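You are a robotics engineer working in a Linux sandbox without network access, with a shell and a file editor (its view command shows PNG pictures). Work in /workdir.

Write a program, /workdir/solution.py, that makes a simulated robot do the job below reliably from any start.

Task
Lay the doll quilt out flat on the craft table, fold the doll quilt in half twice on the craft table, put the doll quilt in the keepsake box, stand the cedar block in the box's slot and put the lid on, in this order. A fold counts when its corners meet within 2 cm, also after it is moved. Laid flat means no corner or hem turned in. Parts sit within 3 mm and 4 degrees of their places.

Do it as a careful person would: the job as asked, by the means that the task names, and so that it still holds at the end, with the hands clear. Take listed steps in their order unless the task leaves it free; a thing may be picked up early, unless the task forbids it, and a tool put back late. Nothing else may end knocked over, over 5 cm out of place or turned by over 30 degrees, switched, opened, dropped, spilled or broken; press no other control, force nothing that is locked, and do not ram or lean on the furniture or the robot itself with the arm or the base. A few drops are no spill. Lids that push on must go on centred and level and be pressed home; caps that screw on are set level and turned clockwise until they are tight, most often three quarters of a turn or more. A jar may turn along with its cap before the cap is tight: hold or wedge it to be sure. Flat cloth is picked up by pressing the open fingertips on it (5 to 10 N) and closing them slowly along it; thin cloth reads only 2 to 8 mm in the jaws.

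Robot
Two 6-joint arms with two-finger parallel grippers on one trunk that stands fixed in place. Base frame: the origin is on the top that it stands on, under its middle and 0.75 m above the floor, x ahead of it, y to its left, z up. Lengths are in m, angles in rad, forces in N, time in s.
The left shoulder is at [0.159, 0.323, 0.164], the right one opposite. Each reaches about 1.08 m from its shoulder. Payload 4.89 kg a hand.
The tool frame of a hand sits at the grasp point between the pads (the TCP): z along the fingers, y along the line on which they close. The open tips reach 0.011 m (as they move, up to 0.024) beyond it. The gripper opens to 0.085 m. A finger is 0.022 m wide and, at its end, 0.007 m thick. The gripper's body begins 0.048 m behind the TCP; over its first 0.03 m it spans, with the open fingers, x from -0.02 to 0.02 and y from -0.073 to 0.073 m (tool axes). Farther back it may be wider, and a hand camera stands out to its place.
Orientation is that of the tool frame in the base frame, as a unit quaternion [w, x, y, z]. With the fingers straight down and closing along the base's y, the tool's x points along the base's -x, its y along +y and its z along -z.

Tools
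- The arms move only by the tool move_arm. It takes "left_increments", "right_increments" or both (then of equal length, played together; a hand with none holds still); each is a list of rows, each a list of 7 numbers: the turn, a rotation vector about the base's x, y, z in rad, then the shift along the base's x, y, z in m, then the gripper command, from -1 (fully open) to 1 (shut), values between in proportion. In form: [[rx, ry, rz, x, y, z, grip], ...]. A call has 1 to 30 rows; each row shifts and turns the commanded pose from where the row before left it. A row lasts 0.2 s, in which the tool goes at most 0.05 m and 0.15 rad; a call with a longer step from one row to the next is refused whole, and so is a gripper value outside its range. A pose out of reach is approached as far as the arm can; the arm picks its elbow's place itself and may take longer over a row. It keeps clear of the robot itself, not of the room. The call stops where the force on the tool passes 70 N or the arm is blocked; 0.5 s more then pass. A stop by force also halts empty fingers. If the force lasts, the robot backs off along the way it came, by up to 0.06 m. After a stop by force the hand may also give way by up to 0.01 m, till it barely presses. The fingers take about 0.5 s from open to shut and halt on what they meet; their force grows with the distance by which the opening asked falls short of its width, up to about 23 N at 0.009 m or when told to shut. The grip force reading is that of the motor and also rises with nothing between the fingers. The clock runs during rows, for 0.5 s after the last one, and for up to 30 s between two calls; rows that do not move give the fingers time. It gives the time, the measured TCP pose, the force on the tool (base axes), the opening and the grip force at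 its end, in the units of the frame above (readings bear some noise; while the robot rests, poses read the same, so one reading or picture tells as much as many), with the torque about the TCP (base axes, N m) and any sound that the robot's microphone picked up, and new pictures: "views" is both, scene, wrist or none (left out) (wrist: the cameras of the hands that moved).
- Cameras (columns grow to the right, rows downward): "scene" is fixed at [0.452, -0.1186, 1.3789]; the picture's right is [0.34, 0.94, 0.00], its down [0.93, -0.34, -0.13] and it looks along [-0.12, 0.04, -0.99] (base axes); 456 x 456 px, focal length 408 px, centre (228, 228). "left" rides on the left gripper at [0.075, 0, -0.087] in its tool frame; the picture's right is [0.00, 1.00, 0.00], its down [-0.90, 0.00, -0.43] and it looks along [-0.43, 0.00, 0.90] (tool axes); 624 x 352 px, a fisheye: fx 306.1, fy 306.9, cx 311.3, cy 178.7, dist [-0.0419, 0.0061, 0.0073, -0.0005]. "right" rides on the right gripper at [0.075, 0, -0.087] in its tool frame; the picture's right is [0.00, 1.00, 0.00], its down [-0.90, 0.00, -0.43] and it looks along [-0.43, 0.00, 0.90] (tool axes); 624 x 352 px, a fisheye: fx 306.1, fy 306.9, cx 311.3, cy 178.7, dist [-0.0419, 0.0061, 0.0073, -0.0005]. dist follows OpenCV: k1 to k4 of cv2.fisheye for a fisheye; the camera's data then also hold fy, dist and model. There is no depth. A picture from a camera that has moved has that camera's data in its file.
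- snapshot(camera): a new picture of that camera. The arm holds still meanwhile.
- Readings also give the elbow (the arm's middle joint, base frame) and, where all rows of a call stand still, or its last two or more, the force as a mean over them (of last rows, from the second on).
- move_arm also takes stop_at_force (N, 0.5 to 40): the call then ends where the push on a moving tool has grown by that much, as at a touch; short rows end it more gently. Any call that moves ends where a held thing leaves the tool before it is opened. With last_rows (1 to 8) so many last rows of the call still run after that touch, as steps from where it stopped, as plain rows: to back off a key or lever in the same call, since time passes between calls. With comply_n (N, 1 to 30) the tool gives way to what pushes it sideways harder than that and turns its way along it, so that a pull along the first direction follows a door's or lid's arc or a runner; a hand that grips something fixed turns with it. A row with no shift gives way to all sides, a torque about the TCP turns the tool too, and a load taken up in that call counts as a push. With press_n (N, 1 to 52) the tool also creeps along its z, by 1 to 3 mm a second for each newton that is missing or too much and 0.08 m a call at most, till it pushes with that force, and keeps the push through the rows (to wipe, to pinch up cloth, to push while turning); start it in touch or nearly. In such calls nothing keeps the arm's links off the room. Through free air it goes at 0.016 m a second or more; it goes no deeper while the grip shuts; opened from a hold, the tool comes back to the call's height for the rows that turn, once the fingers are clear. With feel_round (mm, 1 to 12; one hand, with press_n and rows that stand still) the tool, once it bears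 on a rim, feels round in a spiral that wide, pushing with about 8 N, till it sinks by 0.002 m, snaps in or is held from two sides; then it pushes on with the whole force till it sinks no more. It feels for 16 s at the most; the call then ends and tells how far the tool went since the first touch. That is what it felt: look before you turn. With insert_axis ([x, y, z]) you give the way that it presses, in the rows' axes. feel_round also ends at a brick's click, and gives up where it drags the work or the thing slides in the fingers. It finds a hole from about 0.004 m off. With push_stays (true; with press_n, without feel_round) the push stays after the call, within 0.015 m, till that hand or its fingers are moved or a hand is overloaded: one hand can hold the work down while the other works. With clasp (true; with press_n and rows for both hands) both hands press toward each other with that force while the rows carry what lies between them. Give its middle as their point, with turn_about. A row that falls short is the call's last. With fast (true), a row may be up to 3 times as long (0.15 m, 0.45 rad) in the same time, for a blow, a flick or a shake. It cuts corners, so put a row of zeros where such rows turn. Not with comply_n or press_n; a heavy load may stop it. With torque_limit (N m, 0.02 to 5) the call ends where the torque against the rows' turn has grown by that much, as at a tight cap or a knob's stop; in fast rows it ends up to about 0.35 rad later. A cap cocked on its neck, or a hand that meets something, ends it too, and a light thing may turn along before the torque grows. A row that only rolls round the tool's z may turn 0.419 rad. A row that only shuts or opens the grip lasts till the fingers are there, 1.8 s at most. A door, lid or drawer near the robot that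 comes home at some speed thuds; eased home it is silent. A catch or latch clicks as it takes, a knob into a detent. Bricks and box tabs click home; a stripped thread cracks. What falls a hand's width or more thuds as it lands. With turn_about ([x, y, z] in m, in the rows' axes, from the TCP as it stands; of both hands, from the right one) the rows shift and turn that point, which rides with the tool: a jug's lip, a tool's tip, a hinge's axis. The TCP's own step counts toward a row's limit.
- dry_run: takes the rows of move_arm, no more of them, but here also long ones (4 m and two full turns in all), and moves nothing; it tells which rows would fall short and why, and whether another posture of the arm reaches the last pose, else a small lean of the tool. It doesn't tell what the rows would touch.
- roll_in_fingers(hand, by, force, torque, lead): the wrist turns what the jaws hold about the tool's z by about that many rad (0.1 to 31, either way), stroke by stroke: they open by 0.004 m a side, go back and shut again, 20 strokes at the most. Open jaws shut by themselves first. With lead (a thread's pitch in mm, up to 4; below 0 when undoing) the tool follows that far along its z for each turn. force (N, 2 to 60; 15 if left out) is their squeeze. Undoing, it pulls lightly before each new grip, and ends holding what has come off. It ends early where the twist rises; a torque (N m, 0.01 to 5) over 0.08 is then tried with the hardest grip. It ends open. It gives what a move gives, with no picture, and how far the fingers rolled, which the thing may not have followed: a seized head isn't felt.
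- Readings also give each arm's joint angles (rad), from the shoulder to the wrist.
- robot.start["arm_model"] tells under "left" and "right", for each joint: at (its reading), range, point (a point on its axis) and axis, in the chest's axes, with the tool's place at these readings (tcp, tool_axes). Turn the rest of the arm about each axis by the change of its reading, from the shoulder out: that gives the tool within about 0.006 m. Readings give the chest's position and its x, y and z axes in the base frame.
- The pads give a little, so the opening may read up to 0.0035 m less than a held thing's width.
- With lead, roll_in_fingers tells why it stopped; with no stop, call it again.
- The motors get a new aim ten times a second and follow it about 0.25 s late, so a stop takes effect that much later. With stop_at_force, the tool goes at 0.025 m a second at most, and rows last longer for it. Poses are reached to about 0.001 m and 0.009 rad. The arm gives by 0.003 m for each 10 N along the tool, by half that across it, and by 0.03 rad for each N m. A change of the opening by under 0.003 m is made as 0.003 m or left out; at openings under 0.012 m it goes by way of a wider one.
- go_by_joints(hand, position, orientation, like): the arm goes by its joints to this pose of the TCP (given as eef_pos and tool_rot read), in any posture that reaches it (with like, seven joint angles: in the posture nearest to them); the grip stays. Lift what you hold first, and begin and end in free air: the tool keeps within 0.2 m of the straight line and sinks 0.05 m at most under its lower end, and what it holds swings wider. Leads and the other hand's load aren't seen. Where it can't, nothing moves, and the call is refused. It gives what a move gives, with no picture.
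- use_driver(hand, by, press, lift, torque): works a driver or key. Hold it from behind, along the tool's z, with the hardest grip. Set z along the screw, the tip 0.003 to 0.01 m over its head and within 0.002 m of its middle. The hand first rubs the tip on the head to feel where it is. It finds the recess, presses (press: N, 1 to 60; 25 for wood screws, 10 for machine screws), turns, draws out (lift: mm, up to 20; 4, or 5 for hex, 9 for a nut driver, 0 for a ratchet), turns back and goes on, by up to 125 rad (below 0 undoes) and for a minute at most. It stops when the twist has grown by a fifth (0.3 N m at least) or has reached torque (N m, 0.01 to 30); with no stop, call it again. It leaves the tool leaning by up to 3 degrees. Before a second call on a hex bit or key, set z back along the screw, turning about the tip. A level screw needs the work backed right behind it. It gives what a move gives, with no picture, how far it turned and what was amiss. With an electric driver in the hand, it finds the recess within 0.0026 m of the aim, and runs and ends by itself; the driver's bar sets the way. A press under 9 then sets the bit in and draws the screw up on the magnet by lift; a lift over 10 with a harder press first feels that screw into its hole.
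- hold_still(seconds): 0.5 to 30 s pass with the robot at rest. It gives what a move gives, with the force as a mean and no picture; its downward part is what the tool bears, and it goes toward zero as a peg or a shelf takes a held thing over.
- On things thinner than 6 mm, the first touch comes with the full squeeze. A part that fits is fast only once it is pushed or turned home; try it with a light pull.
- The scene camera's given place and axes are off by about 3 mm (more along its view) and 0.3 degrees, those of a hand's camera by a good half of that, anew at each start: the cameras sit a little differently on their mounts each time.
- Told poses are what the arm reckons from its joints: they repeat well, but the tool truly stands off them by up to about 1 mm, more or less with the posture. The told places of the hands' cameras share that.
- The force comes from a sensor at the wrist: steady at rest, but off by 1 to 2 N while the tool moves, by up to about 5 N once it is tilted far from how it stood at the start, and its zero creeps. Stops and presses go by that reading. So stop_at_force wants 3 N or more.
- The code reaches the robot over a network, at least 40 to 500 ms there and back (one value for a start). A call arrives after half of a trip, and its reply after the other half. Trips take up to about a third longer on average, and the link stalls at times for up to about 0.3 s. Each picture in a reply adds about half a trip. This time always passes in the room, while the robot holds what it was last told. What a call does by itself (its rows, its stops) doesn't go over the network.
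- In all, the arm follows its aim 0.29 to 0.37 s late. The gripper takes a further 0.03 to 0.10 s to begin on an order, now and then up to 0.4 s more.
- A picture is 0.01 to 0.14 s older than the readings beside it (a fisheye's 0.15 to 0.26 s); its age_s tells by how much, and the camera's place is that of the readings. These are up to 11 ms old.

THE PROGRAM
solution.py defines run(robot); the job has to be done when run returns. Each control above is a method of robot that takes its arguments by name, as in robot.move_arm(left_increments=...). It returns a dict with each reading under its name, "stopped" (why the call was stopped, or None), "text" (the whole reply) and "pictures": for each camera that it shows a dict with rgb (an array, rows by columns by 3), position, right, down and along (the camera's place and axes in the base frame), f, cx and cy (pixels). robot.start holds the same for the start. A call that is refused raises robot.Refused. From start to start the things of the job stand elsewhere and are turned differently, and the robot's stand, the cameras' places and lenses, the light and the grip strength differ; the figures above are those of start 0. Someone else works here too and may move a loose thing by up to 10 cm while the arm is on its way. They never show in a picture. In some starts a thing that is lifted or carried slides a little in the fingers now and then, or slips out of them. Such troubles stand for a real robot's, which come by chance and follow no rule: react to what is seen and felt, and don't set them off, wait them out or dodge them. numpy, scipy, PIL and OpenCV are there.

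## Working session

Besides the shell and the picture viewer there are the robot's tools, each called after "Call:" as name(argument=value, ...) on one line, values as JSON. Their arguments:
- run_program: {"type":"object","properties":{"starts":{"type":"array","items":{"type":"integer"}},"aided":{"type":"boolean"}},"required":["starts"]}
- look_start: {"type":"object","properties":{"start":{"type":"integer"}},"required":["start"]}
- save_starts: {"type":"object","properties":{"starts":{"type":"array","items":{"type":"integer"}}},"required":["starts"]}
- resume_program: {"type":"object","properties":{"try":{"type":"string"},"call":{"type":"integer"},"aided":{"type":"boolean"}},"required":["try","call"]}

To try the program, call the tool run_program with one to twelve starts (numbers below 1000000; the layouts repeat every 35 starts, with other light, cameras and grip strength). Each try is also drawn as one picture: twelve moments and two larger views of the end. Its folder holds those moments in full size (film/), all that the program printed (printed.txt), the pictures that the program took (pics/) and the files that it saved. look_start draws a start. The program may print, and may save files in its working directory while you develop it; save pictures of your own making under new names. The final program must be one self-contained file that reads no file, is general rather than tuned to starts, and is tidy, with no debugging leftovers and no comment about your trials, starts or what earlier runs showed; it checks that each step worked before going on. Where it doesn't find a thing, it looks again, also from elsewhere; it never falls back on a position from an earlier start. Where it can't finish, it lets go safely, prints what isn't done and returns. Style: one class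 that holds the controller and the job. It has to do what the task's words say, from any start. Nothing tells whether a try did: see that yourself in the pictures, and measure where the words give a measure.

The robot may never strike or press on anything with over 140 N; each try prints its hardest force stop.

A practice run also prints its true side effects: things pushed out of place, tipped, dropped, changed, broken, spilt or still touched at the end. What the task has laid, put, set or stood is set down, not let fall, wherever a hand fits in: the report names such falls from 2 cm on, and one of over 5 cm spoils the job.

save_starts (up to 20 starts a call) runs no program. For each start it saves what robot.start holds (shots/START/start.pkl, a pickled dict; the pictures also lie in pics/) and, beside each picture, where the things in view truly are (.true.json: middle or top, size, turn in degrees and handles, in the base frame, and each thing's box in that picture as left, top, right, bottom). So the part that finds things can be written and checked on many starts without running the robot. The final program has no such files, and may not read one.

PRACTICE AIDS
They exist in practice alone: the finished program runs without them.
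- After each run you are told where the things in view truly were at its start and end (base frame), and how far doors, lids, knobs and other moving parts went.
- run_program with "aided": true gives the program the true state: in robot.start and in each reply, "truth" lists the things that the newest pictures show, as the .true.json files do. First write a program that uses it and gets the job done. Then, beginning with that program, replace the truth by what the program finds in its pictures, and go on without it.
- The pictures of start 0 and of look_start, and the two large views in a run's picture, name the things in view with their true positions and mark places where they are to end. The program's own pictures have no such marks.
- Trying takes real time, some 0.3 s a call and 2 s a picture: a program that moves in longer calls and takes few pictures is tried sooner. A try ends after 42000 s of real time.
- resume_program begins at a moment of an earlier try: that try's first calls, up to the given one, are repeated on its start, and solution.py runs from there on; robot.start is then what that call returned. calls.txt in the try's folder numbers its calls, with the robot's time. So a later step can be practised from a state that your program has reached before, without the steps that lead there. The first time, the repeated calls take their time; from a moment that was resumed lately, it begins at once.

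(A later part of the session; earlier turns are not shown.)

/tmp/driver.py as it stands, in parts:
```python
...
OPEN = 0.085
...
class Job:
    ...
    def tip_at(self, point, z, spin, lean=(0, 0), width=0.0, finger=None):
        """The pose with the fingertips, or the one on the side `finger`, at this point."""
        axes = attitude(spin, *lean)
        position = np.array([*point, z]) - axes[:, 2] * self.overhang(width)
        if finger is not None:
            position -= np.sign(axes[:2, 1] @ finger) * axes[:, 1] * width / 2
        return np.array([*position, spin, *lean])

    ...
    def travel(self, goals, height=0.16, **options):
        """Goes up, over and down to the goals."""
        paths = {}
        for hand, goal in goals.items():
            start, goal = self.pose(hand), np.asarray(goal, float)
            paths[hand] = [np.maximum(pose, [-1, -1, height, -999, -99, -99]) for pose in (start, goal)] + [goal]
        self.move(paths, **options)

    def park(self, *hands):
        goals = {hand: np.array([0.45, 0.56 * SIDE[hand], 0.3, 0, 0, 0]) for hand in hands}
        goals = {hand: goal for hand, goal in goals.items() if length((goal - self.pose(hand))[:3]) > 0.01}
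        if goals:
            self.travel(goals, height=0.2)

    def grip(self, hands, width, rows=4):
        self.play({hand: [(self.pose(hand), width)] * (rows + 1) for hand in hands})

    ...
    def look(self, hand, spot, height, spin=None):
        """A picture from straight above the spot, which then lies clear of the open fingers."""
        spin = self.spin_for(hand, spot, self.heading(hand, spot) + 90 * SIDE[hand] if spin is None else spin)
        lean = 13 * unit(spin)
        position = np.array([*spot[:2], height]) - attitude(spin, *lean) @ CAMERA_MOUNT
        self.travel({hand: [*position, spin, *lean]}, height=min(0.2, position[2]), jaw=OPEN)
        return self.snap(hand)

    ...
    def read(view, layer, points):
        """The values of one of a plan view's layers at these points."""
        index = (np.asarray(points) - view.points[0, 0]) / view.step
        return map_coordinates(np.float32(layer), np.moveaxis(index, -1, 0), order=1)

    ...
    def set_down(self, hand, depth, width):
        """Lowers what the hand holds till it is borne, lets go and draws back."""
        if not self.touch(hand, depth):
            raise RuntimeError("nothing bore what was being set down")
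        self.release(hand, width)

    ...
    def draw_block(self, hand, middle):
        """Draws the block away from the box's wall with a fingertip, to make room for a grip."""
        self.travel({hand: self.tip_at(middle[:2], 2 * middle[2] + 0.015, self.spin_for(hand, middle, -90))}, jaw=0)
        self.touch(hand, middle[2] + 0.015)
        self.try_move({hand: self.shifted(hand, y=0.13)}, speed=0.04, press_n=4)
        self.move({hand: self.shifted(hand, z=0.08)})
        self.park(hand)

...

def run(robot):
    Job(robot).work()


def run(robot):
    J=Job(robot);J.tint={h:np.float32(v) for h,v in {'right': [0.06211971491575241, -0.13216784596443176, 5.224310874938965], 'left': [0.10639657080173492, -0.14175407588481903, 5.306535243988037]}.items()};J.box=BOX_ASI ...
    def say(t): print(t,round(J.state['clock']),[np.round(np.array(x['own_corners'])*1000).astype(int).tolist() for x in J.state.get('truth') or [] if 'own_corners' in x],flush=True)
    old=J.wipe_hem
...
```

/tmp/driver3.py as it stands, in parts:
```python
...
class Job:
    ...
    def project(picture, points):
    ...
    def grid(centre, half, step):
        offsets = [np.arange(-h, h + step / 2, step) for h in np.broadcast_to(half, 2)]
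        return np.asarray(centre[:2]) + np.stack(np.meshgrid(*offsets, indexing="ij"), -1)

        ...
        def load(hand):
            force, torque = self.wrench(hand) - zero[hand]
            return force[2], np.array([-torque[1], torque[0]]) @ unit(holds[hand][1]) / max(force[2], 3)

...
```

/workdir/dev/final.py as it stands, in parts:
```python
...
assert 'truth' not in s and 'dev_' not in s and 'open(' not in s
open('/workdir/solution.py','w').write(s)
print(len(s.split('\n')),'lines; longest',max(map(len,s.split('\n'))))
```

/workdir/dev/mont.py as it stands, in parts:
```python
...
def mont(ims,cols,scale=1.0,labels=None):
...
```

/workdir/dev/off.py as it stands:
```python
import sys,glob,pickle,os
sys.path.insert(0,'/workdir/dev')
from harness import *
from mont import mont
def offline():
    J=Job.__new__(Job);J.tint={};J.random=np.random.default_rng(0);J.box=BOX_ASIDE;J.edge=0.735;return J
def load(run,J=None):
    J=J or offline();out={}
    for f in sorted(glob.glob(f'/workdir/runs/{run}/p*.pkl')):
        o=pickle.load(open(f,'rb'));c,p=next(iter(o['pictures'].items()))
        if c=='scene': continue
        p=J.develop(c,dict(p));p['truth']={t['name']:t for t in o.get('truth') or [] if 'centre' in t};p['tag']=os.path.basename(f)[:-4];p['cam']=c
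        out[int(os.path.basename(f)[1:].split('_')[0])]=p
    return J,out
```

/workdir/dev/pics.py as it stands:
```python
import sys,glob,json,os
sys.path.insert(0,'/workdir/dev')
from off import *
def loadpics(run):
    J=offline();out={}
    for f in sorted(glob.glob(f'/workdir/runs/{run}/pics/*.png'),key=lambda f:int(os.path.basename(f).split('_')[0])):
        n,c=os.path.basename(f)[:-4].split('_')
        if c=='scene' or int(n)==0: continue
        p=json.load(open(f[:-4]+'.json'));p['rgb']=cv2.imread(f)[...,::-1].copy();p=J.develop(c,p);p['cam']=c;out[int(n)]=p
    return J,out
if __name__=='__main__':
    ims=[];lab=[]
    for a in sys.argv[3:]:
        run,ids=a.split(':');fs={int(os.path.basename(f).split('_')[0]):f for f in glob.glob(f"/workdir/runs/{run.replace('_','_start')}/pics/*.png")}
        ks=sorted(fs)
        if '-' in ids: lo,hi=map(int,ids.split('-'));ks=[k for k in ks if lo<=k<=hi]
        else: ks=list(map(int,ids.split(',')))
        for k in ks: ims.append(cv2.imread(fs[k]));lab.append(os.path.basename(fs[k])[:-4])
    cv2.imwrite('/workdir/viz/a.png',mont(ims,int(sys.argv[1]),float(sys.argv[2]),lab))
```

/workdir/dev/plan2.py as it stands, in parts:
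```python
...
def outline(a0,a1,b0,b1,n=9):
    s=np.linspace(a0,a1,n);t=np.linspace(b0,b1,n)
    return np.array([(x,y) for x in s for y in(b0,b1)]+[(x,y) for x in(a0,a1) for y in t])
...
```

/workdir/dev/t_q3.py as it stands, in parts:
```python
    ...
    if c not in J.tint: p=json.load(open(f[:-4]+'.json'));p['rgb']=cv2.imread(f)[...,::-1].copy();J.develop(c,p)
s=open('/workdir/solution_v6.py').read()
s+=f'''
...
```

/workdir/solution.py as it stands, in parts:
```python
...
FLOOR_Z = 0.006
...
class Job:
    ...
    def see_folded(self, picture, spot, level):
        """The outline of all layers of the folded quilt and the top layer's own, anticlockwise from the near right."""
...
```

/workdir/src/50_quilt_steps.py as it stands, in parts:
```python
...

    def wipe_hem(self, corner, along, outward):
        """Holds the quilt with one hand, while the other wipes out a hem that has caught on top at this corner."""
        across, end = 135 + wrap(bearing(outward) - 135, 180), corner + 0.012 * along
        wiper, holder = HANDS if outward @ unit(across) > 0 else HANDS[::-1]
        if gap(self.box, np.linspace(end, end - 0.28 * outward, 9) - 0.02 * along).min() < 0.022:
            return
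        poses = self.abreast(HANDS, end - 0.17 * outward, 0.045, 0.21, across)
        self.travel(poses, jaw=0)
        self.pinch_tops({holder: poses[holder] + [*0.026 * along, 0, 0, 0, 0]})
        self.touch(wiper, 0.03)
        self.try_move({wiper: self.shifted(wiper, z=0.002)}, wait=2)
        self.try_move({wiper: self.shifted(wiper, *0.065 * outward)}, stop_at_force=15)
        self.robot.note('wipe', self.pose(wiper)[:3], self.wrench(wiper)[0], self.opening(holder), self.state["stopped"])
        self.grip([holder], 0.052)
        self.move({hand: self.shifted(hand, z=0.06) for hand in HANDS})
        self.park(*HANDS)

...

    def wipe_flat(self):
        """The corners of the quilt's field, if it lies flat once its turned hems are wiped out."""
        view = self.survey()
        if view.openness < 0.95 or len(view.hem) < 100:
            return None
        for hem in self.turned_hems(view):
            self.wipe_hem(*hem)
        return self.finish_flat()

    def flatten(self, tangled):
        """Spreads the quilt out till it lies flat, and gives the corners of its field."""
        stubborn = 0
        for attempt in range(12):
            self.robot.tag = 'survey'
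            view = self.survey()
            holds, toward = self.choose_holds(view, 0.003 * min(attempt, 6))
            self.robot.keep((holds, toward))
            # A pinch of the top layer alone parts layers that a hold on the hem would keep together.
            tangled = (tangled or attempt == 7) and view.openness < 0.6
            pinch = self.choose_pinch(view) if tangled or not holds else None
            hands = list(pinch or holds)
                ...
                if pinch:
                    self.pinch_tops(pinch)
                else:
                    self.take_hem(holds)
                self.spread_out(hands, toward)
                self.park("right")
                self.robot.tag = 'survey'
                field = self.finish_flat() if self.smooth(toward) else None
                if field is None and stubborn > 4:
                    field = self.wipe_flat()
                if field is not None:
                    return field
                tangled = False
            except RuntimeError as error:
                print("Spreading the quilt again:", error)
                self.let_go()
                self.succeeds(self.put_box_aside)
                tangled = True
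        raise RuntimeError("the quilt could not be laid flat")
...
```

View /workdir/viz/a.png

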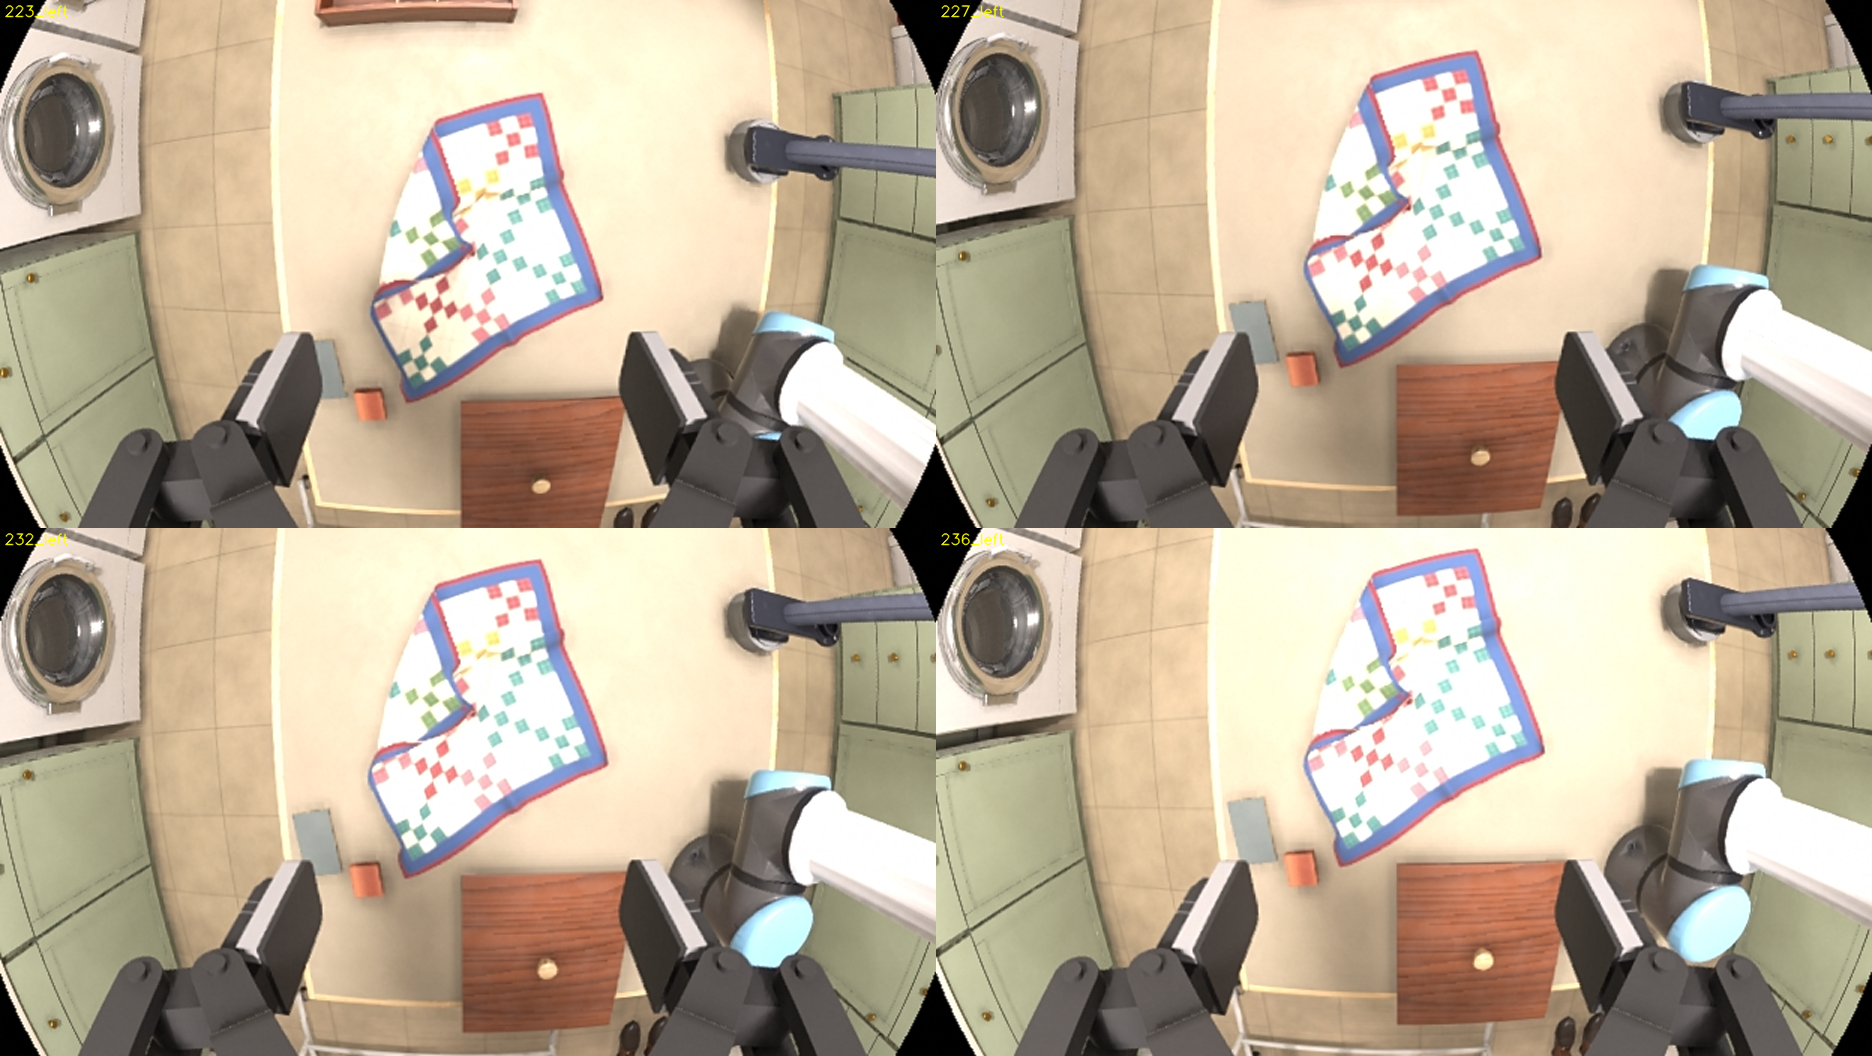

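```bash
cd /workdir/dev && python - <<'EOF'
from pics import *
J=offline();ims=[]
for f in sorted(glob.glob('/workdir/runs/137_start165/pics/2*_left.png')):
    p=json.load(open(f[:-4]+'.json'))
    for k in ('position','right','down','along'): p[k]=np.array(p[k])
    ims.append(cv2.remap(cv2.imread(f),J.project(p,np.insert(J.grid((0.49,0.15),0.08,0.0003),2,0.01,-1)).astype(np.float32),None,cv2.INTER_CUBIC)[::-1,::-1].copy())
cv2.imwrite('/workdir/viz/a.png',np.hstack(ims[:3]))
EOF
```

```text
(no output)
```

View /workdir/viz/a.png

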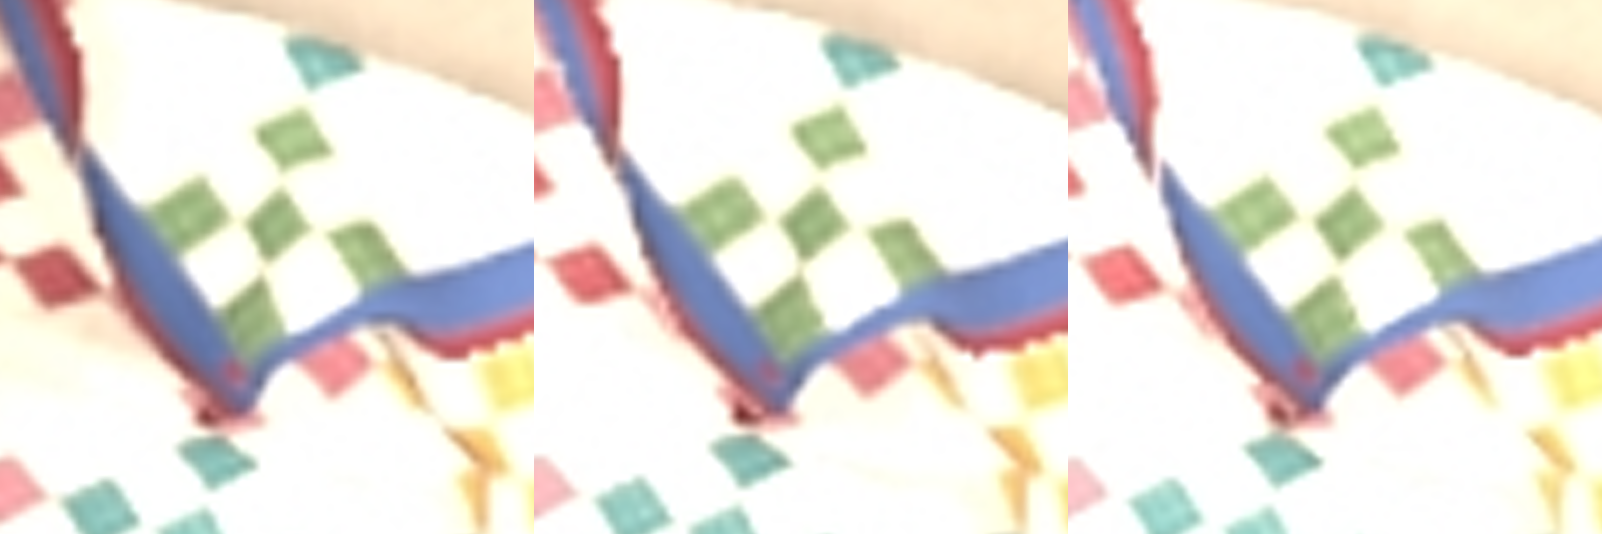

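```bash
cd /workdir && python - <<'EOF'
import re
for f,names in (('src/45_find_quilt.py',['turned_hems']),('src/50_quilt_steps.py',['wipe_hem','wipe_flat'])):
    s=open(f).read()
    for n in names: s=re.sub(r"    def %s\(.*?\n(?=    def )"%n,"",s,count=1,flags=re.S)
    s=s.replace("        stubborn = 0\n","")
    s=re.sub(r"            # A hem that stays turned in.*?toward = -toward\n","",s,flags=re.S)
    s=s.replace("                if field is None and stubborn > 4:\n                    field = self.wipe_flat()\n","")
    open(f,'w').write(s)
EOF
python dev/final.py; cp solution.py solution_v6.py; diff solution_v5.py solution_v6.py; python - <<'EOF'
s=open('/workdir/solution_v6.py').read()
d=open('/tmp/driver.py').read();d=d[d.rindex('def run(robot)'):d.index("    def say(t)")]
d+='''    def where():
        J.look('right',(0.52,-0.12),0.4);T={x['name']:x for x in J.robot.snapshot(camera='right')['truth'] if 'centre' in x}
        print({k:np.round(v['centre'],3).tolist() for k,v in T.items() if k in ('cedar block','keepsake box')},flush=True);return np.array(T['cedar block']['centre'])
    J.travel({'left':J.tip_at((0.605,0.406),0.005,6)},jaw=OPEN);J.grip(['left'],0)
    J.travel({'left':J.tip_at((0.52,-0.134),0.02,-90)},height=0.07,speed=0.15);J.set_down('left',0.03,OPEN);J.park('left')
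    J.draw_block('right',where());where()
'''
open('/workdir/solution.py','w').write(s+'\n\n'+d)
EOF
python -c "import solution"
```

```text
1361 lines; longest 123
1163a1164,1174
>     def draw_block(self, hand, middle):
>         """Slides the block away from the box, with the fingers closing along the wall, to make room for a true grip."""
>         inward = min(self.box[2] + np.arange(0, 360, 90), key=lambda turn: gap(self.box, middle[:2] + 0.01 * unit(turn)))
>         spin = self.spin_for(hand, middle, inward)
>         self.travel({hand: self.tip_at(middle[:2] - 0.004 * unit(inward), middle[2] + 0.055, spin)}, jaw=OPEN)
>         if not self.touch(hand, 0.06, force=5):
>             self.grip([hand], 0)
>             self.try_move({hand: self.shifted(hand, y=0.15, z=0.002)}, speed=0.05)
>         self.release(hand, OPEN)
>         self.park(hand)
> 
1169a1181,1183
>         if 0 < gap(self.box, block[0]) < (0.13 if abs(block[1][2, 2]) < 0.98 else 0.045):
>             self.draw_block(hand, block[0])
>             hand, block = self.find_block()
```

Call:
resume_program(try="134_start165", call=122, aided=true)

```text
start 165: the program ran to its end; ended at 361 s after 23 calls; force stops 0; side effects: none; picture: runs/138_start165/film.png
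truly, at the start (base frame, m): doll quilt middle [0.417, 0.044, 0.02], its own corners [[0.438, 0.013, 0.001], [0.511, 0.098, 0.007], [0.396, 0.168, 0.001], [0.307, -0.068, 0.002]], 28% lying open; craft table top [0.34, 0.05, 0.0], turned 90.0 degrees; keepsake box top [0.467, -0.24, 0.006], turned -86.0 degrees; keepsake box middle [0.486, -0.239, 0.032], turned -86.0 degrees; cedar block middle [0.605, 0.406, 0.009], turned 96.0 degrees; keepsake box lid middle [0.407, 0.426, 0.022], turned -162.0 degrees
truly, at the end (base frame, m): doll quilt middle [0.452, 0.089, 0.005], its own corners [[0.332, -0.118, 0.006], [0.637, -0.005, 0.001], [0.622, 0.264, 0.001], [0.287, 0.235, 0.009]], 76% lying open; craft table top [0.34, 0.05, 0.0], turned 90.0 degrees; keepsake box top [0.519, -0.333, 0.006], turned -1.0 degrees; keepsake box middle [0.519, -0.314, 0.032], turned -1.0 degrees; cedar block middle [0.52, 0.014, 0.011], turned 2.0 degrees; keepsake box lid middle [0.332, 0.55, 0.022], turned 180.0 degrees; cedar block board middle [0.679, 0.352, 0.004], turned 98.0 degrees
{'keepsake box': [0.519, -0.314, 0.032], 'cedar block': [0.52, -0.134, 0.01]}
{'keepsake box': [0.519, -0.314, 0.032], 'cedar block': [0.52, 0.014, 0.011]}
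```

```bash
cd /workdir && cp solution_v6.py solution.py && python -c "import solution" && tail -5 solution.py && cd dev && cat > t_fin.py <<'EOF'
from pics import *
from multiprocessing import Pool
def one(s):
    J,P=loadpics(f'134_start{s}');ks=sorted(P)
    last=lambda c,z:P[[k for k in ks if P[k]['cam']==c and abs(P[k]['position'][2]-z)<0.004][-1]]
    def plan(p,c,h,z): return cv2.remap(p['rgb'][...,::-1].copy(),J.project(p,np.insert(J.grid(c,h,h/105),2,z,-1)).astype(np.float32),None,cv2.INTER_CUBIC)[::-1,::-1].copy()
    a,b,c=last('left',0.6),last('right',0.424),last('right',0.36)
    z=cv2.convertScaleAbs(plan(c,J.see_folded(c,c['position'][:2],FLOOR_Z).outline[3]+[0.015,-0.015],0.03,0.01),alpha=1.3);z[::35,::4]=255;z[::4,::35]=255
    return np.hstack([plan(a,a['position'],0.22,0.003),plan(b,b['position'],0.19,0.03),z])
S=[162,163,164,166,167,168,170,172,173]
with Pool(4) as pool: cv2.imwrite('/workdir/viz/a.png',mont(pool.map(one,S),3,1,list(map(str,S))))
EOF
timeout 90 python t_fin.py
```

```text
        print("Done.")


def run(robot):
    Job(robot).work()
```

View /workdir/viz/a.png

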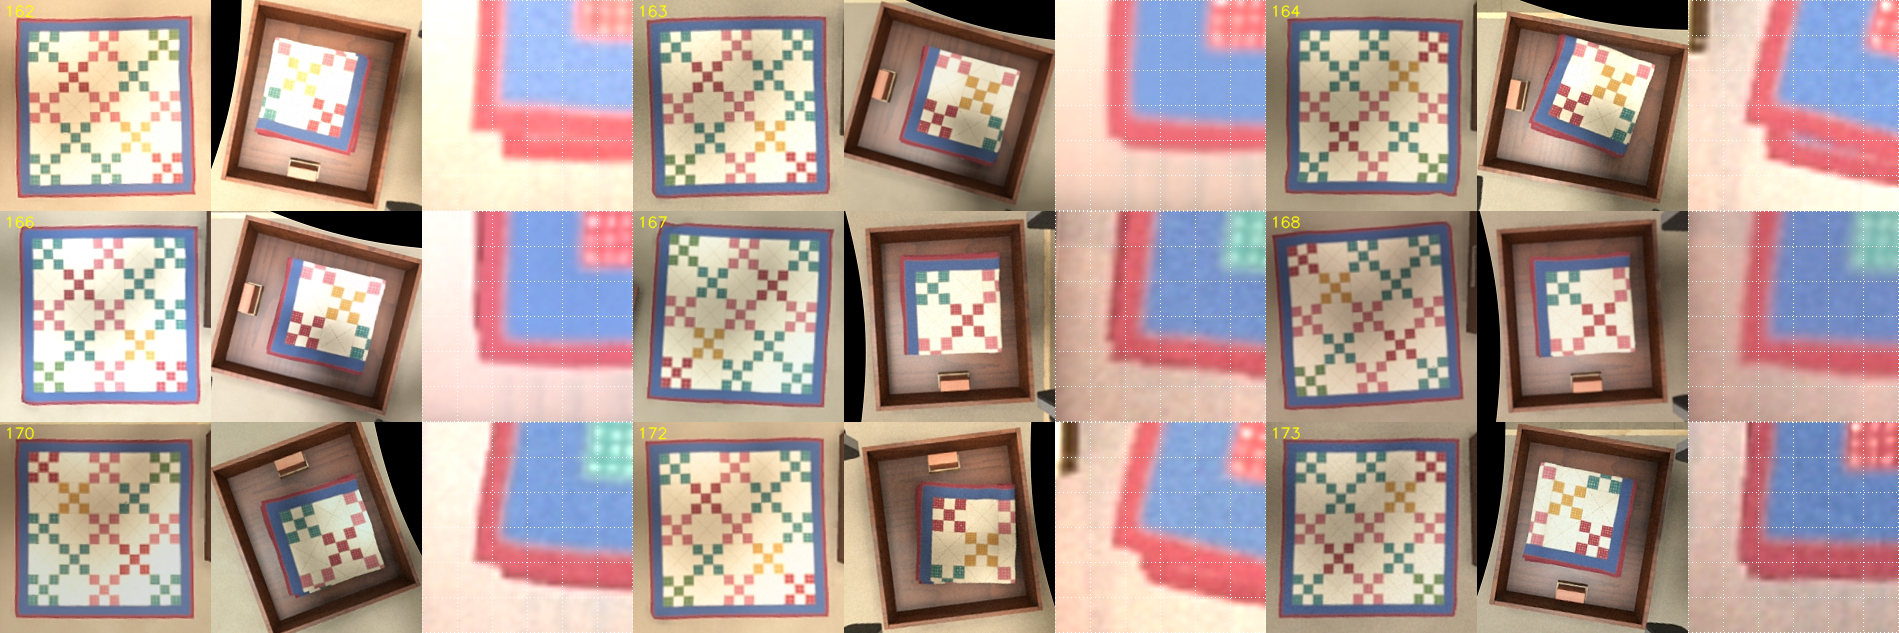

